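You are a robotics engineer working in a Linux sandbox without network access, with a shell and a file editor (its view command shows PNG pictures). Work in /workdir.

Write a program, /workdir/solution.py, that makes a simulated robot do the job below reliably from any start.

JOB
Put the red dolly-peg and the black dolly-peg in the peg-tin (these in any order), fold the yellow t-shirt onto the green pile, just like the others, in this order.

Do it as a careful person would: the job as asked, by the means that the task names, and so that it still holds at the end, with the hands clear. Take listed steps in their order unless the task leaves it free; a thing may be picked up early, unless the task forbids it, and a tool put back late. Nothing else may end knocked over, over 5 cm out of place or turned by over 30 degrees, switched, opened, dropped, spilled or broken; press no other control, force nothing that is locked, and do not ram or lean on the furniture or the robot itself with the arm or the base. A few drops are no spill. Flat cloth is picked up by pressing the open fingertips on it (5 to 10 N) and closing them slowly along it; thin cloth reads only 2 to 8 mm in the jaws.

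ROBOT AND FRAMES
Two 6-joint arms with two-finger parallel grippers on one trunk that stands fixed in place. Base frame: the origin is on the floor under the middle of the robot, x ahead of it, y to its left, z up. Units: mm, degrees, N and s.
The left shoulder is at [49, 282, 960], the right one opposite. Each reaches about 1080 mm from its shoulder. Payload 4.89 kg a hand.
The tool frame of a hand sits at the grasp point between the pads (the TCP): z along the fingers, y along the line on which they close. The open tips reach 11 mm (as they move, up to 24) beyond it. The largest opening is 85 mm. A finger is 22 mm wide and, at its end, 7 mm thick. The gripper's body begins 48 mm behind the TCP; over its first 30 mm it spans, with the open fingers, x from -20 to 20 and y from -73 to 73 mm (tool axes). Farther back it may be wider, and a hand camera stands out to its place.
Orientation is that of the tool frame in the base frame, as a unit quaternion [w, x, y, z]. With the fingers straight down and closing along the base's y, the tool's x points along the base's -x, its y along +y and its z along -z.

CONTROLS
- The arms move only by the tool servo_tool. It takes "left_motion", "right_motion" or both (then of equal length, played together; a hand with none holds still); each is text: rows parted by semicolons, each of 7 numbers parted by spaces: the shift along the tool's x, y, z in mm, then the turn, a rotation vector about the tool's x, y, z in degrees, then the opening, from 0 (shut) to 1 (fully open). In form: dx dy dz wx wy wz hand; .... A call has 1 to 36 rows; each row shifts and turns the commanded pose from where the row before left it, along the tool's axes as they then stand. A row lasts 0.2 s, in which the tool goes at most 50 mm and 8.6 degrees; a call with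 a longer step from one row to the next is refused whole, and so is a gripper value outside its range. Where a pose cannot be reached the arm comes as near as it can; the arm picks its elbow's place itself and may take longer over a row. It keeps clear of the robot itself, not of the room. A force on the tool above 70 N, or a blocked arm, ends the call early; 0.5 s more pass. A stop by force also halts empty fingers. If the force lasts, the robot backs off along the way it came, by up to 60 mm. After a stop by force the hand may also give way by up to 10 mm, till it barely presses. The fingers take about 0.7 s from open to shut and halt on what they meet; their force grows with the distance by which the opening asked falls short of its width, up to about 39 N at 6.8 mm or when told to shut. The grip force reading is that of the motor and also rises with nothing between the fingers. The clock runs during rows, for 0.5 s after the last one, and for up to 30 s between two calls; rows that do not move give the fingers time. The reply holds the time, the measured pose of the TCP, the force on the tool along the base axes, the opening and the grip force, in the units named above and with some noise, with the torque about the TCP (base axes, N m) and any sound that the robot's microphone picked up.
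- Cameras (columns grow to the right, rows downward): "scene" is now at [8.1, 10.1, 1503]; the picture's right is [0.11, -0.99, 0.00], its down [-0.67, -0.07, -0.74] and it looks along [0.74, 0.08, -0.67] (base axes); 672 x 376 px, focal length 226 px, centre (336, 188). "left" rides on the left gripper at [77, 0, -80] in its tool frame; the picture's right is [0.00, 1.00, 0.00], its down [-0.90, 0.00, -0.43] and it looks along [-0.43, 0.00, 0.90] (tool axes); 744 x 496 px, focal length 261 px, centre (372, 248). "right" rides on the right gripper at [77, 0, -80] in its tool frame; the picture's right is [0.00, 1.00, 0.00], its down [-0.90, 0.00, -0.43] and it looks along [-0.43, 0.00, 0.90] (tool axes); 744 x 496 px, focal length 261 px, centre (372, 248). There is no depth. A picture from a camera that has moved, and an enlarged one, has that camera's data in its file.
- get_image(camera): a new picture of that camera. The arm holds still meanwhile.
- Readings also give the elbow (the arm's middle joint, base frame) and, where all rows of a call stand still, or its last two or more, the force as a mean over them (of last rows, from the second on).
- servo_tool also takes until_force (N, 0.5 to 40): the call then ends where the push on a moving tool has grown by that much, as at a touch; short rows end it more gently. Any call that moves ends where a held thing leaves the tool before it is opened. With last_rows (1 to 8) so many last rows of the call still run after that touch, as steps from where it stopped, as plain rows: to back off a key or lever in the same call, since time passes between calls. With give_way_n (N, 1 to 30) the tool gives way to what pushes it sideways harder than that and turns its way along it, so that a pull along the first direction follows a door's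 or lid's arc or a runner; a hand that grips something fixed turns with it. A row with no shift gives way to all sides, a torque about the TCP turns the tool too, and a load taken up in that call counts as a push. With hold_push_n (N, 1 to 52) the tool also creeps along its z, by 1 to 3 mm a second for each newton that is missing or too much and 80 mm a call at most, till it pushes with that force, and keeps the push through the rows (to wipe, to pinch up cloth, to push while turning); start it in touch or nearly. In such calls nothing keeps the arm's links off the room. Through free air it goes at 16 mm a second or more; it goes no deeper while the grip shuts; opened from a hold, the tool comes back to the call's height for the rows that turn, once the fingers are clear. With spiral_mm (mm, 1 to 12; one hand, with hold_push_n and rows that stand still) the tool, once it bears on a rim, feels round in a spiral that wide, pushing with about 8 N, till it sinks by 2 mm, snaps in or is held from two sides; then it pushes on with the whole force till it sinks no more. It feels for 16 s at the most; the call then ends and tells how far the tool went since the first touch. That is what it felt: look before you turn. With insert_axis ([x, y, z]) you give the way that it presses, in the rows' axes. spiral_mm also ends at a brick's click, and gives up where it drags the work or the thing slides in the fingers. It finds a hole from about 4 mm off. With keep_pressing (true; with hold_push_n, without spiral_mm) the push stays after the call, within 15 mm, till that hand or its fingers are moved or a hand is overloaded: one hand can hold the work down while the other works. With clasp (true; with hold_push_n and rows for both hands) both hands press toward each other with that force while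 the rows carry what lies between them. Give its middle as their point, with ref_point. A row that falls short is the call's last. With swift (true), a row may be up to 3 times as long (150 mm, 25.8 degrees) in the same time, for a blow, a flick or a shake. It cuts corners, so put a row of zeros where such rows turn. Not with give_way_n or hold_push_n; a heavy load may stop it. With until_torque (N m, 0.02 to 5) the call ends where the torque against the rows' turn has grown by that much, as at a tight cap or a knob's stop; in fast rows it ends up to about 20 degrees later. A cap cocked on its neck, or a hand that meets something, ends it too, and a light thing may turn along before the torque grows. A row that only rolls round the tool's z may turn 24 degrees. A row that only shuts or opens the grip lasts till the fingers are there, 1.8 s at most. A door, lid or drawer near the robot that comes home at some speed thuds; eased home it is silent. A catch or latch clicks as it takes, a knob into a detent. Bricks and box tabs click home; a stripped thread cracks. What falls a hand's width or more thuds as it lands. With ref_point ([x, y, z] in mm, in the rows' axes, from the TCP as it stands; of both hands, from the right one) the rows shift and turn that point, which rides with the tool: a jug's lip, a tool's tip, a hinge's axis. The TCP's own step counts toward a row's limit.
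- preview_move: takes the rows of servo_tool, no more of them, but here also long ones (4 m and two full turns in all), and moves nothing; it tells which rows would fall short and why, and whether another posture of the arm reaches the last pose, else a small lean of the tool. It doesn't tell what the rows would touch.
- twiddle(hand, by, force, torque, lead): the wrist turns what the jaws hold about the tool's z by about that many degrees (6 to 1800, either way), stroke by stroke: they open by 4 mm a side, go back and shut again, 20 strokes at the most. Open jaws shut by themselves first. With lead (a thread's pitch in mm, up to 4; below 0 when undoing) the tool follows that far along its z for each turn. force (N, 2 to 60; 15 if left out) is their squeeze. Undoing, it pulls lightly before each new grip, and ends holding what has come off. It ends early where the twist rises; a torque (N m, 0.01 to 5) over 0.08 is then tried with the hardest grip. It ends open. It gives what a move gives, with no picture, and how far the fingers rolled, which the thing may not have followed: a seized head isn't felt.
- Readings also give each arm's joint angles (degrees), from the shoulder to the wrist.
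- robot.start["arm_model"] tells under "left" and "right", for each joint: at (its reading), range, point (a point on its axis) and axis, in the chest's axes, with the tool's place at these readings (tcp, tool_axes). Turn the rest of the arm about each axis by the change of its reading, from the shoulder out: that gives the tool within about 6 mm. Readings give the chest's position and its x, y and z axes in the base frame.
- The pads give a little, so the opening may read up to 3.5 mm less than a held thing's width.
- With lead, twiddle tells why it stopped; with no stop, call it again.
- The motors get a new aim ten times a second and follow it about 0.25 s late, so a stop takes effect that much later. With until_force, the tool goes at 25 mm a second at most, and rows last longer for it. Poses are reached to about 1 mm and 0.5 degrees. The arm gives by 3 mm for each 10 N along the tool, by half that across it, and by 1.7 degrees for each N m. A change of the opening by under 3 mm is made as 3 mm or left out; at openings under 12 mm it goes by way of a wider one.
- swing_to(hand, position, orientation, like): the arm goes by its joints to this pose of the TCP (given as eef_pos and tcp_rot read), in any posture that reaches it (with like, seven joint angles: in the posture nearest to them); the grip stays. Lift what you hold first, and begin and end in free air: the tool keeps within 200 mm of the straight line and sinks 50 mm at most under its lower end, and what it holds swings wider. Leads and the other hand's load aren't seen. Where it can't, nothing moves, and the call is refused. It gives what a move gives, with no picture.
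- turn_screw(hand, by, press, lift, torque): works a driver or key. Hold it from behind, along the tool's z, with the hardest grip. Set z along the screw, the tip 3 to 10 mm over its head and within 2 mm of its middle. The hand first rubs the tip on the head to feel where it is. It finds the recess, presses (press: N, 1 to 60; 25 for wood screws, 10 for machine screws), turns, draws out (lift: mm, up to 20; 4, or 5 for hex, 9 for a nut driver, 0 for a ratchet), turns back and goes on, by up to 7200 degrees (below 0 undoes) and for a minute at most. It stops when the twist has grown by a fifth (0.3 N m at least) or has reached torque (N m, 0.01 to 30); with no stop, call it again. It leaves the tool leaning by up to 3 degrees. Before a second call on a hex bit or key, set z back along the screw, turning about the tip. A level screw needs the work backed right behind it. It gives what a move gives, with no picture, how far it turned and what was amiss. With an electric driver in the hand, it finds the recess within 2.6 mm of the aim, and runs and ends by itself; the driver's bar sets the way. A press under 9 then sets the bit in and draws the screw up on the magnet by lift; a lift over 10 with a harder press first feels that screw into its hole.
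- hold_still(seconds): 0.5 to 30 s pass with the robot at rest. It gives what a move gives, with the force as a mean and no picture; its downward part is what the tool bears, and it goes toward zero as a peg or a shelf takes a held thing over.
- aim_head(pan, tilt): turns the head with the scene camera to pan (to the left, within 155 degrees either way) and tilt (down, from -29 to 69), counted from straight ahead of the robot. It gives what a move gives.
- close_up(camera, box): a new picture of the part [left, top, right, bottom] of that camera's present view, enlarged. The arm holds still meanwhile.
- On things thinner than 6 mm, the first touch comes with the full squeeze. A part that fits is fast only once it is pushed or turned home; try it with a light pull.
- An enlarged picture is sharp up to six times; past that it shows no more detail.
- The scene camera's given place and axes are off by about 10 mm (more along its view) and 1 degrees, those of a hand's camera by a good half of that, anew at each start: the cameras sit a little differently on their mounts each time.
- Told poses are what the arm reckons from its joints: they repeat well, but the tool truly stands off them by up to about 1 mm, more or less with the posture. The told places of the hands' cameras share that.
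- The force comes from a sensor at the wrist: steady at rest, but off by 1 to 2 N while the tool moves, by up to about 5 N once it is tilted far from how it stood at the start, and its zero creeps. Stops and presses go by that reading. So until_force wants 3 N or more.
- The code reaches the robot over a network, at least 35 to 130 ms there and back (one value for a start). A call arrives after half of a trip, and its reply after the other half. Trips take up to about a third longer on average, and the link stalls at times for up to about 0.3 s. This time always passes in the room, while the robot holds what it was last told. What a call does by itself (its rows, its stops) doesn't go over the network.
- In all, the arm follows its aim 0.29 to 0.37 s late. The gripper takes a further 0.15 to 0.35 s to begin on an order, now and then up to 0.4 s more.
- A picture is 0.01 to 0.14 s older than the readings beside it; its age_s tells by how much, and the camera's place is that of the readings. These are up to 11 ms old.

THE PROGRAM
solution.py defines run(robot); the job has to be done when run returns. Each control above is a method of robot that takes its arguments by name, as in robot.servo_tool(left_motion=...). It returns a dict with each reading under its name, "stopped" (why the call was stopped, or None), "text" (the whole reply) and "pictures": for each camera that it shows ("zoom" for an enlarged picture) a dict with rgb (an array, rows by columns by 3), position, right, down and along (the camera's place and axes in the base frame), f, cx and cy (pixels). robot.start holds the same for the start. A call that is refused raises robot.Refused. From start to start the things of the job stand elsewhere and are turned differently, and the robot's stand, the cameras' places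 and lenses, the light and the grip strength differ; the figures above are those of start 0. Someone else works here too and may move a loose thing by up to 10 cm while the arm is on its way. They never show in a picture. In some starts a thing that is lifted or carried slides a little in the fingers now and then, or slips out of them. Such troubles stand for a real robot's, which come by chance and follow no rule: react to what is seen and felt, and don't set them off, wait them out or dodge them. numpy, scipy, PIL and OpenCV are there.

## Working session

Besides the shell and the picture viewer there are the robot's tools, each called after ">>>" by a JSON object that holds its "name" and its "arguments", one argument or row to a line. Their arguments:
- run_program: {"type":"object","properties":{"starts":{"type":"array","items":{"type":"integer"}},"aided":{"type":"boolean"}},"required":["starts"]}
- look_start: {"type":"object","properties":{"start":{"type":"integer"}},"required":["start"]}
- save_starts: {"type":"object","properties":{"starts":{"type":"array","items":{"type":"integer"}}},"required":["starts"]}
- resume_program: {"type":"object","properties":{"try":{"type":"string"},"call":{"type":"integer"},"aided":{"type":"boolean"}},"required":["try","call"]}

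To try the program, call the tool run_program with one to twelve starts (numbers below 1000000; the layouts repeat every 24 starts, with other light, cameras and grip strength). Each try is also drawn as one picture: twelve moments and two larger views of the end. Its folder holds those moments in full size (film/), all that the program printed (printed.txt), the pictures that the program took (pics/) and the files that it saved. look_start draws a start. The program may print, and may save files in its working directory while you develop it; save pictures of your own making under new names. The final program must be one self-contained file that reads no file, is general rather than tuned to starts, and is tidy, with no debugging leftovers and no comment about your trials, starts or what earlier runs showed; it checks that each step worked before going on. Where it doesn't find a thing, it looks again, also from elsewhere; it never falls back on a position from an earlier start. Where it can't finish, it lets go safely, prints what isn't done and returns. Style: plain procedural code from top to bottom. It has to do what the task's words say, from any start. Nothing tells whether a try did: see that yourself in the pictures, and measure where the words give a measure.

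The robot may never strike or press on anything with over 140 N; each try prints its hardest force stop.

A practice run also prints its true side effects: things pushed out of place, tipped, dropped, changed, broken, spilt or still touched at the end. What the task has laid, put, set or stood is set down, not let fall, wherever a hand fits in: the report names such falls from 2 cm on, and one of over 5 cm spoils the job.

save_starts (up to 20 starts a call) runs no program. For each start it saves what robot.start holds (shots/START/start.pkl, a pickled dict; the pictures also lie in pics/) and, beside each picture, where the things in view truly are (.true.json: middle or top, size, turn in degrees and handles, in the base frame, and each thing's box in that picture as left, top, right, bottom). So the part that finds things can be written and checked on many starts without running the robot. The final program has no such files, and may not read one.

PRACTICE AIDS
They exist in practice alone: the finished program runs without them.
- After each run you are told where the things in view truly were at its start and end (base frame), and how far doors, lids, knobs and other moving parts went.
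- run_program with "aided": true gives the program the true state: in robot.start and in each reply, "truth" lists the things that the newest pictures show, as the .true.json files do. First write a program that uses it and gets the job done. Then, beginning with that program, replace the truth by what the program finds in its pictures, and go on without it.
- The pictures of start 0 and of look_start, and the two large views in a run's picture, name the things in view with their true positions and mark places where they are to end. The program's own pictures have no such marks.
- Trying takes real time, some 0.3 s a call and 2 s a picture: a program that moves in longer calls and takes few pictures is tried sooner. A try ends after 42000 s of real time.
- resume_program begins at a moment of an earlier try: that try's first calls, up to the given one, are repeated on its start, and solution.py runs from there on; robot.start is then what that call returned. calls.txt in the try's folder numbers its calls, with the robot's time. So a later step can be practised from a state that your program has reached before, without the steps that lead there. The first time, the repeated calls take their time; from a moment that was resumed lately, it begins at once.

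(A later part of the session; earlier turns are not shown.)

```bash
cd /workdir && cat src/e_cloth.py
```

```text
# ---------------------------------------------------------------- handling cloth

P = dict(opening=30.0, hem_open=33.0, hem_inset=26.0, squeeze=False, spread=False, relax=8.0, side_half=97.0, length=226.0,
         mode="V", grab_in=12.0, grab_open=44.0, grab_end=26.0, end_lean=50.0, taut=2.0, over=55.0, lead=30.0, shoulder=90.0)


def tips_at(spot, height, rotation, opening):
    """The tool pose whose lowest point stands at a height, with the fingertips over a spot."""
    position = above(spot, 0.0) - tip_reach(opening) * rotation[..., 2]
    position[..., 2] = S["table"] + height - (rotation[..., 2, :] @ hand_shape(opening).T).min(-1)
    return position, rotation, opening


def carried(hand, spot, height, rotation):
    """A waypoint with the shut fingertips over a spot, leant outward from a rotation as far as the arm's reach asks."""
    leant = spin([*leftward(direction(outward(hand, spot))), 0], -np.arange(0.0, 84.0, 2.0)) @ rotation
    position = tips_at(spot, height, leant, 26.0)[0]
    k = np.argmax(np.minimum(reach_left(hand, position, leant), 14.0))
    return position[k], leant[k], 0.0


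def possible(hand, pose, boxes=("pile", "tin")):
    """Whether the arm reaches a pose, with its gripper clear of the pile and the tin."""
    points = pose[0] + hand_shape(max(pose[2], 26.0)) @ pose[1].T
    return reach_left(hand, *pose[:2]) > 5 and not any(
        ((box_distance(S[box], points) < 10) & (points[:, 2] < S["table"] + S[box][5] + 1.5)).any() for box in boxes)


def ground(spot):
    """The height over the table of what lies under the cloth at a spot."""
    return S["pile"][5] + 2.0 if box_distance(S["pile"], spot) < 0 else 0.0


def stop(spot, height, turn=0.0, tilt=(0.0, 0.0)):
    """A stop on a hand's way: it has turned by some degrees there, and its fingers point aside by a vector of degrees."""
    return spot, height, turn, np.asarray(tilt)


def job(spot, closing, stops, weight=0.3, upright=False):
    """A pinch at a spot, best closing along a heading, and the stops through which it is carried."""
    return dict(spot=spot, closing=closing, stops=stops, weight=weight, upright=upright)


def stances(hand, task):
    """The ways (cost, yaw, pitch, share of the tilts) in which a hand reaches a job's spot with both fingertips level."""
    offset, pitch = grid((-180, -35), (180, 36), 5.0).reshape(-1, 2).T
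    yaw = wrap(offset + task["closing"])
    rotation = tool(yaw, pitch)
    low, high = (tips_at(task["spot"], ground(task["spot"]) + height, rotation, 30.0)[0] for height in (0.0, 70.0))
    fits = np.minimum(reach_left(hand, low, rotation), reach_left(hand, high, rotation)) > 8
    cost = (np.abs(pitch) + task["weight"] * np.abs(wrap(offset + 90, 180))
            + 0.3 * np.maximum(np.abs(posture(hand, low, rotation)[1]) - 100, 0))
    best = {}
    for k in np.argsort(cost):
        if fits[k]:
            best.setdefault((round(offset[k] / 22.5), round(pitch[k] / 15)), (cost[k], yaw[k], pitch[k]))
    shares = (1.0, 0.6, 0.2) if task["stops"][-1][3].any() else (1.0,)
    return [(way[0] + 25.0 * (1 - share), *way[1:], share) for way in best.values() for share in shares]


def route(hand, task, yaw, pitch, share):
    """A hand's way of doing a job, or None if the arm cannot go it."""
    rotation, stops = tool(yaw, pitch), task["stops"]
    pitches = np.linspace(pitch, 0.0 if task["upright"] else pitch, len(stops))
    wanted = [tool(yaw + turn, kept, share * np.linalg.norm(tilt), heading(tilt)) for (_, _, turn, tilt), kept in zip(stops, pitches)]
    way = [carried(hand, spot, height, best) for (spot, height, _, _), best in zip(stops, wanted)]
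    poses = [tips_at(task["spot"], ground(task["spot"]), rotation, 30.0)] + way
    if not all(possible(hand, pose) for pose in poses) or np.abs(np.diff([posture(hand, *pose[:2])[1] for pose in poses])).max() > 150:
        return None
    return dict(spot=task["spot"], yaw=yaw, rotation=rotation, way=way, balls=[arm_balls(hand, *pose[:2]) for pose in poses],
                lean=max(np.degrees(Rotation.from_matrix(pose[1] @ best.T).magnitude()) for pose, best in zip(way, wanted)))


def plan_hands(tasks):
    """The cost and the routes of the best way in which hands do their jobs together, or (inf, None)."""
    routes = {}
    options = [[(hand, way) for way in stances(hand, task)] for hand, task in tasks.items()]
    for choice in sorted(itertools.product(*options), key=lambda choice: sum(way[0] for _, way in choice))[:4000]:
        for hand, way in choice:
            if (hand, way) not in routes:
                routes[hand, way] = route(hand, tasks[hand], *way[1:])
        plan = {option[0]: routes[option] for option in choice}
        if all(plan.values()) and (len(plan) == 1 or arms_gap(*(plan[hand]["balls"] for hand in HANDS)) > 18):
            return sum(way[0] + 0.3 * plan[hand]["lean"] + 0.1 * np.linalg.norm(plan[hand]["spot"] - arm_base(hand)[:2])
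                       for hand, way in choice), plan
    return np.inf, None


def cheapest(plans):
    return min(plans, key=lambda pair: pair[0], default=(np.inf, None))


def plan_jobs(*jobs):
    """Share one or two jobs between the hands in the best way."""
    return cheapest(plan_hands(dict(zip(hands, jobs))) for hands in (HANDS, HANDS[::-1]))


def holds_cloth(hand):
    return S["aim"][hand][2] < 1 and grip_width(hand) > 0.9


def held_spot(hand):
    position, rotation = S["aim"][hand][:2]
    return position + 22.0 * rotation[:, 2]


def through(*steps):
    return {hand: [step[hand] for step in steps] for hand in steps[0]}


def pinch(plan, opening, thickness=0.0, least=2.4):
    """Press the open fingertips on the cloth and close them along it, anew and wider where a hand gets too little."""
    def poses(height, width):
        return {hand: tips_at(plan[hand]["spot"], ground(plan[hand]["spot"]) + thickness + height, plan[hand]["rotation"], width)
                for hand in hands}

    hands = list(plan)
    travel({**{hand: parked(hand) for hand in HANDS}, **poses(70.0, opening)})
    for wide in (opening, opening + 10.0):
        rows = path(poses(9.0, wide), 130.0)
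        steps = [poses(height, wide) for height in (4.0, 1.0, -0.5)]
        steps += [poses(0.2 if k % 2 == 0 else -0.5, width) for k, width in enumerate((0.8 * wide, 0.6 * wide, 13.0, 0, 0, 0, 0))]
        play({hand: rows[hand] + [step[hand] for step in steps] for hand in hands})
        hands = [hand for hand in hands if not holds_cloth(hand) or grip_width(hand) < least]
        if not hands or wide > opening:
            break
        play(through(poses(3.0, wide), poses(9.0, wide + 10.0), poses(9.0, wide + 10.0)))
    weak = [hand for hand in plan if holds_cloth(hand) and S["reply"][hand + "_finger_force"] < 15]
    if P["squeeze"] and weak:
        play({hand: [(*S["aim"][hand][:2], width) for width in (max(grip_width(hand), 3.5) + P["squeeze"] - 1, 0.0)] for hand in weak})
    return all(holds_cloth(hand) for hand in plan)


def drawn_back(hand, pose, distance, opening):
    """A pose with the fingers open and drawn back out of the cloth, within the arm's reach."""
    position = pose[0] - distance * unit(pose[1][:, 2] - 0.3 * UP)
    position[:2] -= np.clip(6.0 - posture(hand, position, pose[1])[0], 0, 40) * direction(outward(hand, position))
    return position, pose[1], opening


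def let_go(rows, opening=28.0):
    """Play rows for the hands, then open the fingers and draw them back; tell whether that went as meant."""
    stopped = play({hand: rows[hand] + [drawn_back(hand, rows[hand][-1], distance, opening) for distance in (0.0, 12.0, 40.0, 70.0)]
                    for hand in rows})
    if stopped:
        set_down()
    return not stopped


def set_down():
    """Lay down whatever cloth the hands still hold: in place if it is low, else drawn out over the free table by one hand."""
    holding = [hand for hand in HANDS if holds_cloth(hand)]
    if holding and held_spot(holding[0])[2] > S["table"] + 140:
        hand, other = holding[0], OTHER[holding[0]]
        set_opening({other: 40.0})
        move({other: [(place(other) + [*-60 * direction(outward(other, place(other))), 40], None, None), parked(other)]}, 400.0)
        upright = tool(outward(hand, place(hand)))
        middle, way = np.array([S["edges"][0] + 170, work_middle() + 50]), np.array([0.0, SIDE[hand]])
        move({hand: [carried(hand, middle + along * way, height, upright)
                     for along, height in ((-120, 480.0), (-120, 400.0), (60, 170.0), (240, 20.0))]})
    elif holding:
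        move({hand: carried(hand, held_spot(hand)[:2], ground(held_spot(hand)) + 15.0, S["aim"][hand][1]) for hand in holding})
    set_opening({hand: max(S["aim"][hand][2], 34.0) for hand in HANDS})


def carry(plan, opening, thickness=0.0, speed=170.0):
    """Pinch, go the planned routes and let go; tell whether that went as planned."""
    if not (plan and pinch(plan, opening, thickness, 0.0)):
        set_down()
        return False
    return let_go(path({hand: plan[hand]["way"] for hand in plan}, speed))


# ---------------------------------------------------------------- spreading the shirt

def work_middle():
    """The y at which the shirt is spread and folded."""
    return float(np.clip(S["pile"][1] + 410.0, 0.0, 150.0))


def drag_near(seen):
    """Draw the whole shirt over the table to where both hands reach it."""
    shift = np.array([S["edges"][0] + 170, work_middle()]) - seen["middle"]
    depth = value_at(seen["inside"], seen["spots"])
    spots = seen["spots"][(depth >= min(18, depth.max())) & (np.abs(box_distance(S["pile"], seen["spots"])) > 20)]
    closing = heading(far_tips(seen, 0.0)[0][1]) + 90
    for lead in (0.0, 0.25, 0.5, 1.0) if len(seen["spots"]) * CELL ** 2 < 50000 else (1.0, 0.5, 0.0):
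        spot = spots[np.linalg.norm(spots - seen["middle"] - lead * shift, axis=1).argmin()]
        height = 14.0 + (S["pile"][5] + 20) * (box_distance(S["pile"], np.linspace(spot, spot + shift, 12)).min() < 50)
        plan = plan_jobs(job(spot, closing, [stop(spot, height), stop(spot + shift, height)]))[1]
        if plan:
            return carry(plan, 45.0, 3.0)
    raise GiveUp("the shirt lies out of reach")


def plan_hold(tips, inset, by_hem, swapped=False):
    """Plan to pinch two tips of the shirt and to lift it up between the hands, which face the robot side by side."""
    plans = []
    for left, right in (tips, tips[::-1]):
        spots = dict(left=left[0] - inset * left[1], right=right[0] - inset * right[1])
        start, span = (spots["left"] + spots["right"]) / 2, spots["left"] - spots["right"]
        turn, apart = wrap(90 - heading(span)), np.linalg.norm(span) - 4
        if abs(turn) > 115 or (swapped and turn > -45):
            continue
        shift = np.array([S["edges"][0] + 130, work_middle()]) - start
        tasks = {}
        for hand, tip in zip(HANDS, (left, right)):
            stops = [stop(start + share * shift + SIDE[hand] * apart / 2 * direction(heading(span) + share * turn),
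                          55 + 415 * share, share * turn) for share in (0.0, 0.25, 0.5, 0.75, 1.0)]
            tasks[hand] = job(spots[hand], heading(tip[1]) if by_hem else heading(span) + 90, stops, upright=True)
        plans.append(plan_hands(tasks))
    return cheapest(plans)


def both(middle, height, apart, line):
    """Waypoints that hold the shirt out along a heading (from the right hand to the left), each hand turned with it."""
    ways = {}
    for hand in HANDS:
        spot = middle + SIDE[hand] * apart / 2 * direction(line)
        ways[hand] = carried(hand, spot, height, tool(np.clip(line + S["twist"][hand], *outward(hand, spot) + np.array([-145, 145]))))
    return ways


def hold_up(plan):
    """Lift the pinched shirt between the hands and pull it taut; return how far apart they are, or None if it slips."""
    if move({hand: plan[hand]["way"] for hand in HANDS}, speed=300.0) or not all(map(holds_cloth, HANDS)):
        return None
    S["twist"] = {hand: heading(-S["aim"][hand][1][:, 0]) - 90 for hand in HANDS}
    middle = (held_spot("left") + held_spot("right"))[:2] / 2
    apart = np.linalg.norm(held_spot("left") - held_spot("right"))
    play(through(*[both(middle, 470.0, wide, 90.0) for wide in np.arange(apart + 10, max(apart + 20, 540.0), 10.0)]), until_force=3.2)
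    return np.linalg.norm(held_spot("left") - held_spot("right")) - P["relax"] if all(map(holds_cloth, HANDS)) else None


def laying_way(end, way, apart, length):
    """Waypoints that lower the held shirt till it touches and draw it out along a heading, to end at a spot."""
    ahead, line = direction(way), wrap(way, 180) + 90
    stops = [(length + 25, length + 25), (length - 5, length - 10)]
    stops += [(share * length, 6 + share * (length - 16)) for share in (0.75, 0.5, 0.25, 0.1, 0.0)]
    middle = (held_spot("left") + held_spot("right"))[:2] / 2
    turning = [both(middle + share * (end - stops[0][0] * ahead - middle), 470.0, apart, 90 + share * (line - 90))
               for share in ((0.33, 0.67) if abs(line - 90) > 35 else ())]
    return through(*turning, *[both(end - behind * ahead, height, apart, line) for behind, height in stops])


def plan_laying(apart, length, ways, outline, margin):
    """Where the hands end and their heading on the way there, so that an outline (behind, aside) lies free and in reach."""
    near, _, left = S["edges"]
    ends = grid((near + 10, max(S["pile"][1] + 140, -200)), (1100.0, left - 100), 10.0).reshape(-1, 1, 2)
    choices = []
    for way in ways:
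        ahead, across = direction(way), direction(wrap(way, 180) + 90)
        points = ends - outline[:, :1] * ahead + outline[:, 1:] * across
        room = np.min([box_distance(S["pile"], points) - 15, box_distance(S["tin"], points) - 15,
                       points[..., 0] - near - margin, left - 10 - points[..., 1]], 0).min(1)
        far = np.max([np.linalg.norm(ends[:, 0] - back * ahead + SIDE[hand] * apart / 2 * across - arm_base(hand)[:2], axis=1)
                      for hand in HANDS for back in (0.0, length + 25)], 0)
        cost = far + 0.5 * abs(wrap(way, 180)) - 3 * np.minimum(room, 0) + 20 * np.maximum(far - 1058, 0)
        choices += [(cost[k], ends[k, 0], way) for k in np.argsort(cost)[:40]]
    for _, end, way in sorted(choices, key=lambda choice: choice[0]):
        poses = laying_way(end, way, apart, length)
        if (all(possible(hand, pose) for hand in HANDS for pose in poses[hand])
                and arms_gap(*([arm_balls(hand, *pose[:2]) for pose in poses[hand]] for hand in HANDS)) > 18):
            return end, way
    return None


def lay_out(apart, by_hem):
    """Lay the held shirt out; return where the hands ended and their heading, or None.

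    Hanging by its hem with its front to the robot, it is laid face down. With its back to the robot it is laid sideways,
    so that the hands can change corners."""
    length, print_shows = hanging_shirt()
    ways, margin = np.arange(-30.0, 31.0, 7.5), np.clip(415.0 - length, 10.0, 30.0)
    half = [(behind, max(apart / 2 + 25, 200) if behind < 100 else 200) for behind in np.linspace(-15, length, 7)]
    if by_hem and print_shows:
        ways, margin = ways + 180, 14.0
        half = [(-12, 160), (100, 160), (220, 160), (235, 205), (300, 210), (350, 180), (length + 15, 55)]
    elif by_hem:
        ways, margin, half = [-89.0], 25.0, [(behind, 160) for behind in (-12, 200, length)]
    plan = plan_laying(apart, length, ways, np.array([(behind, aside * k) for behind, aside in half for k in (-1, 0, 1)]), margin)
    say('lay', plan, apart, length, print_shows)
    if plan is None:
        set_down()
        return None
    rows = path(laying_way(*plan, apart, length), 230.0)
    if by_hem and P["spread"]:
        for hand in HANDS:
            position, rotation, _ = rows[hand][-1]
            rows[hand] += [(position - drop * UP, rotation, width) for drop, width in ((4, 0), (6, 0), (6.7, 16), (6, 28), (6.7, 34))]
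    return plan if let_go(rows, 34.0 if by_hem and P["spread"] else 28.0) else None


def next_hold(seen, held, laid, rounds):
    """The name of the next hold and the two tips that it takes, after a hold that was laid out or after none."""
    flaw, *hem = find_hem(seen)
    say('flaw', flaw)
    if flaw < 5.0 and (held == "sleeves" or (held == "hem" and abs(laid[1]) < 120)):
        return "hem", hem
    if flaw < 8.5:
        return "sleeves", sleeve_ends(seen, hem[0][0], hem[1][0])
    if held == "hem":
        return "sleeves", sleeve_ends(seen, laid[0], laid[0] + leftward(direction(laid[1])))
    if held and rounds % 4 != 3:
        return "sleeves", trailing_tips(seen, direction(laid[1]))
    return "tips", far_tips(seen, 70.0 * bool(held))


def spread_shirt():
    """Lift the shirt by two tips, by its sleeves and by its hem in turn, till it lies flat; return what is seen and its lie."""
    held, laid, tries = None, None, 0
    for rounds in range(20):
        seen = look_at_shirt(laid and laid[0][1] - 200 * direction(laid[1])[1])
        lie, misfit = fit_shirt(seen)
        say('fit', lie, misfit, unevenness(seen, lie), len(seen["print"]))
        if (misfit < min(2.2 + 0.5 * tries, 3.5) and unevenness(seen, lie) < min(11 + 2 * tries, 16)
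                and len(seen["print"]) < 60 and abs(wrap(lie[2])) < 45):
            return seen, lie
        step, tips = next_hold(seen, held, laid, rounds)
        by_hem = step == "hem"
        cost, plan = plan_hold(tips, P["hem_inset"] if by_hem else 20.0, by_hem, by_hem and held == "hem")
        for inset in () if by_hem or not held else (40.0, 65.0):
            plan = plan or plan_hold(tips, inset, False)[1]
        tag(step); say('cost', cost, np.array([tip[0] for tip in tips]), plan and {h: (r['spot'].round().tolist(), round(r['yaw']), round(r['lean'])) for h, r in plan.items()})
        astray = np.linalg.norm(seen["middle"] - (S["edges"][0] + 170, work_middle()))
        if (plan is None and astray > 70) or (not held and cost > 215 and astray > 150):
            drag_near(seen)
            held = laid = None
            continue
        for turn in (30.0, -30.0, 60.0, -60.0, 90.0):
            if plan is None:
                step, by_hem, plan = "tips", False, plan_hold(far_tips(seen, turn), 20.0, False)[1]
        apart = hold_up(plan) if plan and pinch(plan, P["hem_open"] if by_hem else 32.0) else None
        if apart is None:
            set_down()
        laid = apart and lay_out(apart, by_hem)
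        held = laid and step
        tries += by_hem
    raise GiveUp("the shirt could not be spread out")
```

```bash
cd /workdir && cat src/f_fold.py
```

```text
# ---------------------------------------------------------------- sliding the pile

def look_at_pile(covered=False):
    """Find the pile anew from above; where it is covered, the shirt on it counts as a part of it."""
    def pixels(picture):
        green = morph(colours(picture)["green"] | (covered & cloth_pixels(picture)), cv2.MORPH_CLOSE, 2)
        return ndimage.binary_fill_holes(green)

    pile = S["pile"].copy()
    for middle in pile[1] + np.array([0.0, 200.0, -200.0]):
        mask = footprint(look_down(middle), pile[5] - 4.0, pixels)
        if mask is not None and mask.sum() * CELL ** 2 > 0.8 * pile[3] * pile[4]:
            middle, length, width, turn = rectangle(outline_of(mask))
            turn = wrap(turn - pile[2], 90)
            if covered:
                offset = np.clip(to_shirt([*pile[:3], 0.0], middle), -25, 25), np.clip(turn, -8, 8)
                offset = S.setdefault("cover", offset)
                pile[2] += turn - offset[1]
                pile[:2] = to_table([*middle, pile[2], 0.0], -offset[0])
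            else:
                pile[:5] = *middle, pile[2] + turn, length, width
            S["pile"] = pile
            say('pile', pile, [(t['centre'], t['yaw']) for t in LOG['truth'] or [] if 'folded' in t['name']])
            return pile
    raise GiveUp("the pile was not found")


def push_pile(shift, turn):
    """Push the pile with two fingertips low on one of its sides, as nearly by a shift and a turn as that side allows."""
    pile = S["pile"]
    turn = np.clip(turn, -np.linalg.norm(shift) / 6, np.linalg.norm(shift) / 6)
    quarters = round(wrap(heading(shift) - pile[2] - turn / 2) / 90)
    inward = pile[2] + 90 * quarters
    slant = np.clip(wrap(heading(shift) - inward - turn / 2), -26.0, 26.0)
    way = direction(inward + turn / 2 + slant)
    depth, side = pile[3:5][::-1 if quarters % 2 else 1] / 2
    aside = np.clip(-depth * np.tan(np.radians(slant)) - depth ** 2 * np.radians(turn) / (shift @ way), 62 - side, side - 62)
    stations = [(0.0, 22.0, 110.0), (0.0, 22.0, 4.0)] + [(share, 0.0, 4.0) for share in (0.0, 0.25, 0.5, 0.75, 1.0)]
    stations += [(1.0, 20.0, 8.0), (1.0, 25.0, 110.0)]
    for part, pitch, hand, flip in itertools.product((1.0, 0.5, 0.25), (22.0, 10.0, 0.0), HANDS[::-1], (1, -1)):
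        poses = []
        for share, gap, height in stations:
            facing = direction(inward + part * share * turn)
            spot = pile[:2] + part * share * (shift @ way) * way - (depth + 11.0 + gap) * facing + aside * leftward(facing)
            poses.append(tips_at(spot, height, tool(heading(flip * facing), flip * pitch), FULL_OPENING))
        if all(possible(hand, pose, ["tin"]) for pose in poses):
            say('push', part, hand, pitch, flip, shift, turn, slant, aside)
            travel({hand: poses[0], OTHER[hand]: parked(OTHER[hand])})
            move({hand: poses[1:]}, speed=130.0)
            S["pile"] = pile + part * np.array([*(shift @ way) * way, turn, 0, 0, 0])
            return True
    return False


def slide_pile(goal, tolerance, covered=False):
    """Slide the pile to a goal (x, y, heading); tell whether it stands there."""
    for pushes in range(5):
        pile = look_at_pile(covered)
        S.setdefault("home", pile)
        if np.linalg.norm(goal[:2] - pile[:2]) < tolerance:
            return True
        if pushes == 4 or not push_pile(goal[:2] - pile[:2], wrap(goal[2] - pile[2])):
            return False


def make_room():
    """Slide the pile aside if it stands where the shirt is to be spread."""
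    pile = S["pile"]
    if pile[1] > -330:
        y = max(-430.0, S["edges"][1] + 160)
        slide_pile(np.array([min(pile[0], S["edges"][0] + 200), y, pile[2]]), 60.0)


def fetch_pile(y):
    """Slide the pile to a y near the table's edge, where both hands reach it, and turn it as square as the way allows."""
    home = S.get("home", S["pile"])
    spot = np.array([S["edges"][0] + 150, y])
    most = np.linalg.norm(spot - home[:2]) / 6
    return slide_pile(np.array([*spot, home[2] - np.clip(home[2], -most, most)]), 35.0)


# ---------------------------------------------------------------- folding the shirt

def fold_job(spot, target, closing, pull=None):
    """The job that turns cloth over from a spot to a target, after pulling it and the target along if a pull is given."""
    way = [] if pull is None else [(spot + 0.2 * pull, 22.0), (spot + pull, 22.0)]
    start, span = spot if pull is None else spot + pull, target - spot
    peak = max(0.45 * np.linalg.norm(span) - 12.0, 28.0)
    way += [(start + share * span, 12.0 + rise * peak)
            for share, rise in ((0.06, 0.2), (0.25, 0.6), (0.5, 1.0), (0.75, 0.6), (0.92, 0.25), (1.0, 0.0))]
    return job(spot, closing, [stop(*at, 0.0, -50.0 * (k + 1) / len(way) * unit(span)) for k, at in enumerate(way)], 0.5)


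def spot_toward(seen, lie, way, low, high, depth):
    """The spot at a depth inside the outline and in a band of the shirt's length that lies farthest along a way of the shirt."""
    spots = seen["spots"][value_at(seen["inside"], seen["spots"]) >= depth]
    local = to_shirt(lie, spots)
    return spots[np.argmax(np.where((local[:, 1] > low) & (local[:, 1] < high), local @ way, -np.inf))]


def fold_side(seen, lie, side):
    """Turn one side of the shirt, with its sleeve, over onto its back."""
    jobs = []
    for spot in (spot_toward(seen, lie, (side, -1.0), -20, 120, 17.0), spot_toward(seen, lie, (side, 0.6), 270, 345, 17.0)):
        across, up = to_shirt(lie, spot)
        jobs.append(fold_job(spot, to_table(lie, (2 * side * P["side_half"] - across, up)), lie[2] + 90))
    cost, plan = plan_jobs(*jobs)
    say('side', side, cost, plan and {h: (r['spot'].round().tolist(), round(r['yaw']), round(r['lean'])) for h, r in plan.items()})
    return carry(plan, P["opening"])


def side_edges(seen, lie, ups):
    """How far the outline reaches to the shirt's right and left at places along its length."""
    local = to_shirt(lie, seen["outline"])
    bands = [local[np.abs(local[:, 1] - up) < 6, 0] for up in ups]
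    return np.array([(band.min(), band.max()) if len(band) else (0.0, 0.0) for band in bands])


def fold_in_half(seen, lie):
    """Pull the narrow strip nearer by its hem, and lay the hem over onto its collar end."""
    local = to_shirt(lie, seen["outline"])
    hem, top = np.percentile(local[np.abs(local[:, 0]) < 70, 1], (15, 100))
    near, far = side_edges(seen, lie, (hem + 35, top - 70)).mean(1)
    up = hem + 22.0
    goal = 2 * (top - P["length"] - 21.0) - up
    back = (to_table(lie, (far, top - P["length"]))[0] - S["edges"][0] - 60.0) / direction(lie[2])[0]
    cost, plan = plan_jobs(*[fold_job(to_table(lie, (near + across, up)), to_table(lie, (far + across, goal)), lie[2],
                                      -back * direction(lie[2])) for across in (-64.0, 64.0)])
    say('half', hem, top, near, far, back, cost, plan and {h: (r['spot'].round().tolist(), round(r['yaw']), round(r['lean'])) for h, r in plan.items()})
    return carry(plan, P["opening"] + 4.0, 1.5)


def measure_packet(seen, turn):
    """The lie of a folded shirt whose heading is about the given one: (x, y of its fold, heading, 0, length, width)."""
    for _ in range(2):
        lie = np.array([*seen["middle"], turn, 0.0])
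        ups = np.arange(-70.0, 61.0, 10.0)
        edges = side_edges(seen, lie, ups)
        slope, centre = np.polyfit(ups, edges.mean(1), 1)
        turn += np.degrees(np.arctan(slope))
    local = to_shirt(lie, seen["outline"]) - (centre, 0.0)
    start = np.median(local[(np.abs(local[:, 0]) < 60) & (local[:, 1] < 0), 1])
    return np.array([*to_table(lie, (centre, start)), turn, 0.0, local[:, 1].max() - start, np.diff(edges).mean()])


def plan_relaying(packet, goal, turn_over, edge="fold"):
    """Plan to lift the packet by one edge with both hands and to draw it down into the lie of a goal."""
    length, width = packet[4:6]
    if edge == "fold":
        local = np.array([(k * (width / 2 - P["grab_end"]), P["grab_in"]) for k in (-1, 1)] + [(0.0, -1.0)])
    else:
        local = np.array([(P["grab_in"] - width / 2, up) for up in (P["grab_end"], length - 62.0)] + [(-1.0, 0.0)])
    hang = (length if edge == "fold" else width) - P["grab_in"] - 6.0
    starts, ends = to_table(packet, local), to_table(goal, local * (-1.0 if turn_over else 1.0, 1.0))
    out, ahead = starts[2] - packet[:2], ends[2] - goal[:2]
    start, end = starts[:2].mean(0), ends[:2].mean(0) - 2.0 * ahead
    turn = wrap(heading(ends[0] - ends[1]) - heading(starts[0] - starts[1]))
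    low, base = ground(start - 60 * out), ground(end - 60 * ahead)
    top = hang + S["pile"][5] + 25.0
    lifted, over = start - 0.35 * hang * out, end - (hang + P["over"]) * ahead
    way = [(start - 0.02 * hang * out, low + 30.0, 0.0, 0.0), (start - 0.2 * hang * out, low + 0.5 * hang, 0.0, 0.0)]
    way += [(lifted + share * (over - lifted), top, share, 0.0) for share in (0.0, 0.25, 0.5, 0.75, 1.0)]
    way += [(end - (hang - 5.0) * ahead, base + hang - 35.0, 1.0, 0.0)]
    way += [(end - (hang - (hang - 30.0) * np.cos(angle)) * ahead, base + 8.0 + 0.85 * (hang - 30.0) * np.sin(angle), 1.0, np.cos(angle))
            for angle in np.radians((68.0, 48.0, 28.0, 10.0))]
    way += [(end, base + 3.0, 1.0, 1.0)]
    jobs = []
    for spot in starts[:2]:
        arm, far = heading(spot - start), np.linalg.norm(spot - start) + P["taut"]
        jobs.append(job(spot, heading(out), [stop(at + far * direction(arm + share * turn), height, share * turn,
                                                  -lean * P["end_lean"] * ahead) for at, height, share, lean in way], 1.0))
    cost, plan = plan_jobs(*jobs)
    say('relay', packet, goal, turn, cost, plan and {h: (r['spot'].round().tolist(), round(r['yaw']), round(r['lean'])) for h, r in plan.items()})
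    return cost, plan


def relay(plan):
    if not (plan and pinch(plan, P["grab_open"], 2.0, 0.0)):
        set_down()
        return False
    if len(plan["left"]["way"]) > 8:
        if move({hand: plan[hand]["way"][:7] for hand in plan}, speed=160.0):
            set_down()
            return False
        dev_hang()
        return let_go(path({hand: plan[hand]["way"][7:] for hand in plan}, 130.0), 34.0)
    return let_go(path({hand: plan[hand]["way"] for hand in plan}, 130.0), 34.0)


def place_on_pile(packet):
    """The lie in which a packet sits in the middle of the pile."""
    pile = S["pile"]
    return np.array([*(pile[:2] - packet[4] / 2 * direction(pile[2])), pile[2], 0.0])


def plan_stacking(seen, lie, turn):
    """Plan to lift the strip by its shoulders, to lay its hem half on the pile and its collar half back over that."""
    local = to_shirt(lie, seen["outline"])
    hem, top = np.percentile(local[np.abs(local[:, 0]) < 70, 1], (15, 100))
    right, left = side_edges(seen, lie, [top - 70])[0]
    starts = to_table(lie, [(right + 25, top - 40), (left - 25, top - 40)])
    hang, upper = top - 40 - hem, P["length"] - 40.0
    lower = hang - upper - 10.0
    out, ahead = direction(lie[2]), direction(S["pile"][2] + turn)
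    start, fold = starts.mean(0), S["pile"][:2] - P["length"] / 2 * ahead
    turn = wrap(heading(-ahead) - lie[2])
    base, lifted, over = S["pile"][5] + 2.0, start - 0.55 * hang * out, fold + (lower + P["lead"]) * ahead
    way = [(start - 0.02 * hang * out, 30.0, 0.0, 0.0), (start - 0.3 * hang * out, 0.55 * hang, 0.0, 0.0)]
    way += [(lifted + share * (over - lifted), hang + base + 25.0, share, 0.0) for share in (0.0, 0.25, 0.5, 0.75, 1.0)]
    way += [(fold + (lower + P["lead"] - 45 - share * (lower - 15)) * ahead, base + hang - 30.0 - share * (lower - 15), 1.0, 0.0) for share in (0.0, 0.5, 1.0)]
    way += [(fold + upper * np.cos(angle) * ahead, base + 10.0 + 0.8 * upper * np.sin(angle), 1.0, np.cos(angle))
            for angle in np.radians((75.0, 50.0, 28.0, 10.0))]
    way += [(fold + upper * ahead, base + 8.0, 1.0, 1.0)]
    jobs = []
    for spot in starts:
        arm, far = heading(spot - start), np.linalg.norm(spot - start) + P["taut"]
        jobs.append(job(spot, lie[2] + P["shoulder"], [stop(at + far * direction(arm + share * turn), height, share * turn,
                                                            -lean * 25.0 * ahead) for at, height, share, lean in way], 0.3, True))
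    cost, plan = plan_jobs(*jobs)
    say('stack', hem, top, turn, cost, plan and {h: (r['spot'].round().tolist(), round(r['yaw']), round(r['lean'])) for h, r in plan.items()})
    return cost, plan
```

```bash
cd /workdir && cat src/b_see.py && cat src/d_shirt.py
```

```text
# ---------------------------------------------------------------- pictures

def take(camera, around=None):
    """A picture of a camera, enlarged to hold the given points if there are any."""
    robot = S["robot"]
    if around is None:
        picture = dict(robot.get_image(camera=camera)["pictures"][camera], camera=camera)
        S["whole"][camera] = picture
        return picture
    whole = S["whole"][camera] if camera == "scene" else take(camera)
    pixels = project(whole, around)
    size = whole["rgb"].shape[1::-1]
    low = np.clip(pixels.min(0), 0, np.subtract(size, 40))
    high = np.clip(pixels.max(0), low + 40, size)
    reply = robot.close_up(camera=camera, box=[int(v) for v in (*low, *high)])
    return dict(reply["pictures"]["zoom"], camera=camera)


def camera_pose(picture, mounts=None):
    error = (mounts or S["mount"])[picture["camera"]]
    axes = np.stack([picture["right"], picture["down"], picture["along"]], 1)
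    return picture["position"] + axes @ error[:3], axes @ Rotation.from_rotvec(error[3:], degrees=True).as_matrix()


def project(picture, points):
    origin, axes = camera_pose(picture)
    local = (np.asarray(points, float) - origin) @ axes
    depth = np.maximum(local[..., 2:], 1.0)
    return picture["f"] * local[..., :2] / depth + (picture["cx"] - 0.5, picture["cy"] - 0.5)


def rays(picture, pixels, mounts=None):
    origin, axes = camera_pose(picture, mounts)
    flat = (np.asarray(pixels, float) - (picture["cx"] - 0.5, picture["cy"] - 0.5)) / picture["f"]
    return origin, np.concatenate([flat, np.ones_like(flat[..., :1])], -1) @ axes.T


def on_level(picture, pixels, z, mounts=None):
    origin, ways = rays(picture, pixels, mounts)
    return origin[:2] + ways[..., :2] * (z - origin[2]) / ways[..., 2:]


def grid(low, high, step):
    return np.stack(np.meshgrid(np.arange(low[0], high[0], step), np.arange(low[1], high[1], step), indexing="ij"), -1)


def resample(picture, image, points):
    pixels = project(picture, points).astype(np.float32)
    return cv2.remap(image.astype(np.float32), pixels[..., 0], pixels[..., 1], cv2.INTER_LINEAR)


def from_above(picture, image, cells, z):
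    return resample(picture, image, np.concatenate([cells, np.full_like(cells[..., :1], z)], -1))


def table_colour(picture):
    """The colour of the bare table in a picture, which serves as its white."""
    seen = from_above(picture, picture["rgb"], grid((620, -500), (1100, 600), 4.0), S["table"]).reshape(-1, 3)
    seen = seen[seen.min(1) > 60]
    tint = -np.diff(np.log(seen), axis=1)
    seen = seen[(np.abs(tint - (0.05, 0.09)) < 0.2).all(1)]
    return np.median(seen, 0) if len(seen) > 200 else np.array([165.0, 155.0, 140.0])


def colours(picture):
    """Masks of the colours that the job's things have."""
    if "masks" not in picture:
        if picture["camera"] not in S["white"]:
            S["white"][picture["camera"]] = table_colour(picture)
        rgb = cv2.GaussianBlur(picture["rgb"].astype(np.float32), (0, 0), 0.9) / S["white"][picture["camera"]]
        logs = np.log(rgb + 0.025)
        rg, gb, light = logs[..., 0] - logs[..., 1], logs[..., 1] - logs[..., 2], rgb.max(2)
        neutral = np.hypot(rg, gb) < 0.16
        picture["masks"] = dict(
            yellow=(gb > 0.24) & (gb - 1.5 * rg > 0.13) & (rg > -0.02),
            green=(rg < -0.11) & (gb > 0.08),
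            purple=(rg > 0.04) & (gb < -0.14) & (rg > -0.3 * gb) & (light > 0.2),
            blue=(rg + gb < -0.38) & (gb < 0.72 * rg) & (rg < -0.1),
            red=(rg > 0.33) & (gb < 0.4 * rg),
            black=np.hypot(rg, gb) < 0.25,
            soot=(np.abs(rg) < 0.16) & (gb > -0.17) & (gb < 0.12) & (rg + gb > -0.23) & (light < 0.5),
            bare=neutral & (light > 0.55),
            grey=neutral & (light > 0.38),
            light=light)
    return picture["masks"]


def blobs(mask, least=1):
    """The connected parts of a mask, the largest first."""
    labels, count = ndimage.label(mask)
    sizes = np.bincount(labels.ravel(), minlength=count + 1)
    return [labels == k for k in np.argsort(-sizes) if k and sizes[k] >= least]


def disc(radius):
    size = 2 * int(round(radius)) + 1
    return cv2.getStructuringElement(cv2.MORPH_ELLIPSE, (size, size))


def morph(mask, operation, radius):
    return cv2.morphologyEx(mask.astype(np.uint8), operation, disc(radius)) > 0


def rectangle(points):
    """Middle, long and short size and the heading of the long side of the least rectangle round points."""
    middle, sizes, angle = cv2.minAreaRect(np.asarray(points, np.float32))
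    return np.array(middle), max(sizes), min(sizes), wrap(angle + (0 if sizes[0] >= sizes[1] else 90), 180)


# ---------------------------------------------------------------- camera calibration

def texture(picture, cells, z, colour):
    """The fine pattern of a level surface seen from above, and where it is seen."""
    masks = colours(picture)
    seen = morph(from_above(picture, masks[colour], cells, z) > 0.5, cv2.MORPH_CLOSE, 2)
    seen = morph(seen, cv2.MORPH_ERODE, 5).astype(np.float32)
    shade = from_above(picture, np.log(picture["rgb"].mean(2) + 4.0), cells, z) * seen
    fine, coarse = (cv2.GaussianBlur(shade, (0, 0), s) / (cv2.GaussianBlur(seen, (0, 0), s) + 1e-4) for s in (1.3, 5))
    return np.clip(fine - coarse, -0.06, 0.06) * seen, seen


def texture_pairs(first, second, search, half=18):
    """Cell indices at which two patterns show the same spot."""
    pairs = []
    edge = half + search
    for i in range(edge, first[0].shape[0] - edge, half):
        for j in range(edge, first[0].shape[1] - edge, half + 6):
            patch = np.s_[i - half:i + half + 1, j - half:j + half + 1]
            if min(first[1][patch].mean(), second[1][patch].mean()) < 0.8:
                continue
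            score = cv2.matchTemplate(second[0][i - edge:i + edge + 1, j - edge:j + edge + 1], first[0][patch],
                                      cv2.TM_CCOEFF_NORMED)
            a, b = np.unravel_index(score.argmax(), score.shape)
            if score[a, b] < 0.5 or not (0 < a < 2 * search and 0 < b < 2 * search):
                continue
            fine = [(low - high) / (2 * (low + high - 2 * score[a, b]) - 1e-9)
                    for low, high in (score[[a - 1, a + 1], b], score[a, [b - 1, b + 1]])]
            pairs.append((i, j, i + a - search + fine[0], j + b - search + fine[1]))
    return np.array(pairs).reshape(-1, 4)


def calibrate(pictures):
    """Find how the cameras sit on their mounts, from table and floor patterns that several pictures share."""
    cameras = list(S["mount"])
    spread = np.array([[10, 10, 15, 1, 1, 1] if camera == "scene" else [6, 6, 6, 0.6, 0.6, 0.6] for camera in cameras])
    surfaces = ((S["table"], (560, -800), (1200, 900), 2.0, "bare"), (0.0, (100, -1000), (700, 1000), 5.0, "grey"))
    for search in (16, 6):
        links = []
        for z, low, high, step, colour in surfaces:
            cells = grid(low, high, step)
            used = [p for p in pictures if z > 0 or p["camera"] != "scene"]
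            patterns = [texture(picture, cells, z, colour) for picture in used]
            for a in range(len(used)):
                for b in range(a):
                    pairs = texture_pairs(patterns[a], patterns[b], search if z > 0 else search // 2 + 1)
                    if len(pairs):
                        spots = [np.c_[low + step * part, np.full(len(part), z)] for part in (pairs[:, :2], pairs[:, 2:])]
                        links.append((used[a], project(used[a], spots[0]), used[b], project(used[b], spots[1]), z, step))

        def misfit(errors):
            mounts = dict(zip(cameras, errors.reshape(-1, 6) * spread))
            gaps = [(on_level(a, in_a, z, mounts) - on_level(b, in_b, z, mounts)).ravel() / step
                    for a, in_a, b, in_b, z, step in links]
            return np.concatenate(gaps + [0.5 * errors])

        errors = (np.array([S["mount"][camera] for camera in cameras]) / spread).ravel()
        for scale in (3.0, 0.7):
            errors = least_squares(misfit, errors, loss="cauchy", f_scale=scale, max_nfev=15).x
        S["mount"] = dict(zip(cameras, errors.reshape(-1, 6) * spread))
    return np.mean(np.abs(misfit(errors)) < 1.0)



# ---------------------------------------------------------------- seeing the shirt

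CELL = 2.0
BODY_WIDTH, BODY_LENGTH = 316.0, 438.0


def cloth_pixels(picture):
    """The pixels that show the yellow shirt."""
    if "cloth" not in picture:
        parts = blobs(morph(colours(picture)["yellow"], cv2.MORPH_CLOSE, 2), 40)
        large = [part for part in parts if part.sum() > 0.05 * parts[0].sum()]
        picture["cloth"] = ndimage.binary_fill_holes(np.any(large or [np.zeros(picture["rgb"].shape[:2], bool)], 0))
    return picture["cloth"]


def table_cells():
    near, right, left = S["edges"]
    return grid((near - 60, right), (1300.0, left), CELL)


def value_at(image, spots):
    """An image of the table's cells, read at spots."""
    index = (np.asarray(spots) - (S["edges"][0] - 60, S["edges"][1])) / CELL
    return ndimage.map_coordinates(image, np.moveaxis(index, -1, 0), order=1, mode="nearest")


def clear_pixels(picture):
    """The pixels in which a hand's own fingers cannot be."""
    rows, columns = np.indices(picture["rgb"].shape[:2])
    return (rows < picture["cy"] + 0.14 * picture["f"]) | (np.abs(columns - picture["cx"]) > 0.9 * picture["f"])


def footprint(pictures, level, pixels=cloth_pixels):
    """The cells that the shirt, or another thing's pixels, cover at a level over the table in all pictures that show them."""
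    cells, z = table_cells(), S["table"] + level
    shown, denied = np.zeros((2, *cells.shape[:2]), bool)
    for picture in pictures:
        cloth = pixels(picture)
        shown |= from_above(picture, cloth, cells, z) > 0.5
        if picture["camera"] != "scene":
            denied |= from_above(picture, clear_pixels(picture) & ~cloth, cells, z) > 0.5
    parts = blobs(morph(shown & ~denied, cv2.MORPH_OPEN, 1), 300)
    return ndimage.binary_fill_holes(parts[0]) if parts else None


def heights(pictures, mask, base):
    """The height of the cloth over each cell, from where its weave matches in two pictures."""
    part = ndimage.find_objects(morph(mask, cv2.MORPH_DILATE, 8).astype(int))[0]
    cells, weight = table_cells()[part], morph(mask, cv2.MORPH_ERODE, 1)[part].astype(np.float32)
    shades = [np.log(cv2.GaussianBlur(p["rgb"].astype(np.float32), (0, 0), 0.6)[..., :2].mean(2) + 6.0) for p in pictures]
    levels = np.arange(-4.0, 70.0, 2.0)
    scores = []
    for level in levels:
        seen = [from_above(p, shade, cells, S["table"] + base + level) for p, shade in zip(pictures, shades)]
        a, b = (np.clip(s - cv2.GaussianBlur(s, (0, 0), 2.5), -0.05, 0.05) * weight for s in seen)
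        ab, aa, bb = (cv2.GaussianBlur(v, (0, 0), 4.0) for v in (a * b, a * a, b * b))
        scores.append(ab / np.sqrt(aa * bb + 1e-12) - 0.001 * level)
    result = np.zeros(mask.shape)
    result[part] = ndimage.median_filter(levels[np.argmax(scores, 0)], 5)
    return result * mask


def outline_of(mask):
    """Points about 2 mm apart round a footprint, anticlockwise."""
    contour = max(cv2.findContours(mask.astype(np.uint8), cv2.RETR_EXTERNAL, cv2.CHAIN_APPROX_NONE)[0], key=len)[:, 0]
    points = ndimage.gaussian_filter1d(table_cells()[contour[:, 1], contour[:, 0]], 1.5, axis=0, mode="wrap")
    points = points if cv2.contourArea(points.astype(np.float32), True) > 0 else points[::-1]
    run = np.concatenate([[0.0], np.cumsum(np.linalg.norm(np.diff(points, axis=0), axis=1))])
    return np.stack([np.interp(np.arange(0.0, run[-1], CELL), run, points[:, k]) for k in (0, 1)], 1)


def corners_of(outline):
    """The outline's outer corners as (tip, outward direction, degrees by which the outline turns there)."""
    before, after = outline - np.roll(outline, 17, 0), np.roll(outline, -17, 0) - outline
    turn = wrap(np.degrees(np.arctan2(*after.T[::-1]) - np.arctan2(*before.T[::-1])))
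    peaks = np.nonzero((turn >= ndimage.maximum_filter1d(turn, 25, mode="wrap")) & (turn > 27))[0]
    return [(outline[k], unit(unit(before[k]) - unit(after[k])), turn[k]) for k in peaks]


def describe(pictures, level=3.0, base=0.0):
    """What two pictures from above show of the shirt, or None."""
    mask = footprint(pictures, base + level)
    if mask is None:
        return None
    cells, outline = table_cells(), outline_of(mask)
    printed = np.any([from_above(p, colours(p)["purple"], cells, S["table"] + base + level) > 0.5 for p in pictures], 0)
    inside = CELL * (ndimage.distance_transform_edt(mask) - ndimage.distance_transform_edt(~mask) + 0.5 - mask)
    return dict(spots=cells[mask], middle=cells[mask].mean(0), outline=outline, corners=corners_of(outline), inside=inside,
                height=heights(pictures, mask, base), print=cells[printed & (inside > 6)])


def look_down(middle):
    """Pictures of both hands' cameras from high over the near half of the table, either side of a y."""
    goals = {}
    for hand in HANDS:
        position = above((S["edges"][0] + 140, middle + 150.0 * SIDE[hand]), 390.0)
        while reach_left(hand, position, tool(0.0, 9.0)) < 10:
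            position[:2] -= 10.0 * direction(outward(hand, position))
        goals[hand] = position, tool(0.0, 9.0), FULL_OPENING
    travel(goals)
    return [take(hand) for hand in HANDS]


def look_at_shirt(middle=None, level=3.0, base=0.0):
    """The shirt as seen from above a y, or else from above where the scene camera shows it."""
    for _ in range(4):
        if middle is None:
            travel({hand: parked(hand) for hand in HANDS})
            rough = footprint([table_view()], 10.0)
            middle = np.mean(S["edges"][1:]) if rough is None else table_cells()[rough][:, 1].mean()
        seen = describe(look_down(middle), level, base)
        if seen is not None and abs(seen["middle"][1] - middle) < 130:
            return seen
        middle = seen and seen["middle"][1]
    raise GiveUp("the shirt was not found on the table")


def hanging_shirt():
    """How far the shirt hangs below the two hands that hold it, and whether its print faces the robot."""
    top = np.mean([held_spot(hand) for hand in HANDS], 0)
    picture = take("scene", [top + (x, y, z) for x in (-60, 60) for y in (-340, 340) for z in (-520, 60)])
    cloth = cloth_pixels(picture)
    if not cloth.any():
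        return 400.0, True
    origin, ways = rays(picture, np.argwhere(cloth)[:, ::-1])
    lowest = np.percentile(origin[2] + ways[:, 2] * (top[0] - origin[0]) / ways[:, 0], 0.1)
    return np.clip(top[2] - lowest, 150.0, 450.0), colours(picture)["purple"][cloth].mean() > 0.004


def find_hem(seen):
    """The flaw and the two corners of the edge that is most like a hem: flat, straight and between two parallel sides."""
    best = np.inf, None, None
    ups = np.arange(30.0, 160.0, 25.0)
    for first, second in itertools.permutations(seen["corners"], 2):
        span = second[0] - first[0]
        length, inward = np.linalg.norm(span), leftward(unit(span))
        if not 235 < length < 345:
            continue
        edge = first[0] + np.linspace(0.08, 0.92, 16)[:, None] * span
        bulge = value_at(seen["inside"], edge)
        height = np.median(value_at(seen["height"], edge[2:-2] + np.array([16.0, 26.0, 36.0, 50.0, 70.0])[:, None, None] * inward))
        sides = np.array([value_at(seen["inside"], corner[0] + ups[:, None] * inward) for corner in (first, second)]).T
        slopes, starts = np.polyfit(ups, sides, 1)
        flaw = (abs(length - 305) / 30 + np.maximum(bulge / 15, -bulge / 4).mean() + max(height - 4, 0) / 3
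                + (sides - starts - ups[:, None] * slopes).std(0).sum() / 2 + 8 * abs(slopes.sum()) + 4 * np.abs(slopes).max()
                + np.maximum(np.abs(starts - 3) - 8, 0).sum() / 5 + max(85000 - CELL ** 2 * len(seen["spots"]), 0) / 6000)
        if flaw < best[0]:
            best = flaw, first, second
    return best


def sleeve_ends(seen, first, second):
    """The tips that stand out farthest to either side of the body, well away from the hem between two spots."""
    across = unit(second - first)
    up = (seen["outline"] - first) @ leftward(across)
    upper = seen["outline"][up >= min(0.45 * up.max(), up.max())]
    return [tip_toward(seen, upper, unit(side * across + 0.25 * leftward(across))) for side in (-1, 1)]


def trailing_tips(seen, ahead):
    """Of a shirt that was laid out in a direction, the tip that hung lowest and the held end that is farther from it."""
    lowest = tip_toward(seen, seen["outline"], -ahead)
    along = seen["outline"] @ ahead
    leading = seen["outline"][along > along.max() - 0.35 * np.ptp(along)]
    ends = [tip_toward(seen, leading, unit(side * leftward(ahead) + 0.3 * ahead)) for side in (-1, 1)]
    return [lowest, max(ends, key=lambda end: np.linalg.norm(end[0] - lowest[0]))]


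def tip_toward(seen, points, way):
    """The outline's farthest point in a direction and the outward direction of the cloth that ends there."""
    tip = points[np.argmax(points @ way)]
    return tip, unit(tip - seen["spots"][np.linalg.norm(seen["spots"] - tip, axis=1) < 45].mean(0))


def far_tips(seen, turn):
    """The two ends of the footprint along its longest line, turned by some degrees."""
    outline = seen["outline"]
    distances = np.linalg.norm(outline[:, None] - outline, axis=2)
    a, b = np.unravel_index(distances.argmax(), distances.shape)
    way = direction(heading(outline[a] - outline[b]) + turn)
    return [(outline[np.argmax(side * outline @ way)], side * way) for side in (-1, 1)]


def to_table(lie, local):
    """Spots of the shirt (across to its left, up from its hem) on the table, for a lie (x, y, heading, skew)."""
    local, ahead = np.asarray(local, float), direction(lie[2])
    return np.asarray(lie[:2]) + local[..., :1] * (leftward(ahead) + lie[3] * ahead) + local[..., 1:] * ahead


def to_shirt(lie, spots):
    ahead = direction(lie[2])
    across = (spots - lie[:2]) @ leftward(ahead)
    return np.stack([across, (spots - lie[:2]) @ ahead - lie[3] * across], -1)


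def fit_shirt(seen):
    """The lie (x, y, heading, skew, width, where the hem ends) of an open shirt that fits best, and its misfit in mm."""
    def misfit(lie):
        half = [(lie[4] / 2, up) for up in range(50, 231, 30)] + [(across, lie[5]) for across in (20, 60, 100, 130)]
        half += [(125, 406), (100, 417), (75, 428), (52, BODY_LENGTH - 2), (15, 424)]
        local = np.array(half + [(-across, up) for across, up in half])
        return np.append(value_at(seen["inside"], to_table(lie, local)),
                         [0.4 * (lie[4] - BODY_WIDTH), 0.2 * (lie[5] - 10), 20 * lie[3]])

    fits = [least_squares(misfit, [*seen["middle"] - 230 * direction(turn), turn, 0.0, BODY_WIDTH, 10.0], loss="soft_l1",
                          f_scale=4.0, x_scale=(1, 1, 0.3, 0.005, 1, 1), max_nfev=40)
            for turn in range(0, 360, 45)]
    best = min(fits, key=lambda fit: fit.cost)
    return best.x, np.abs(best.fun).mean()


def unevenness(seen, lie):
    """The height of the highest folds on the shirt's body."""
    return np.percentile(value_at(seen["height"], to_table(lie, grid((-120, 60), (121, 380), 8.0))), 95)
```

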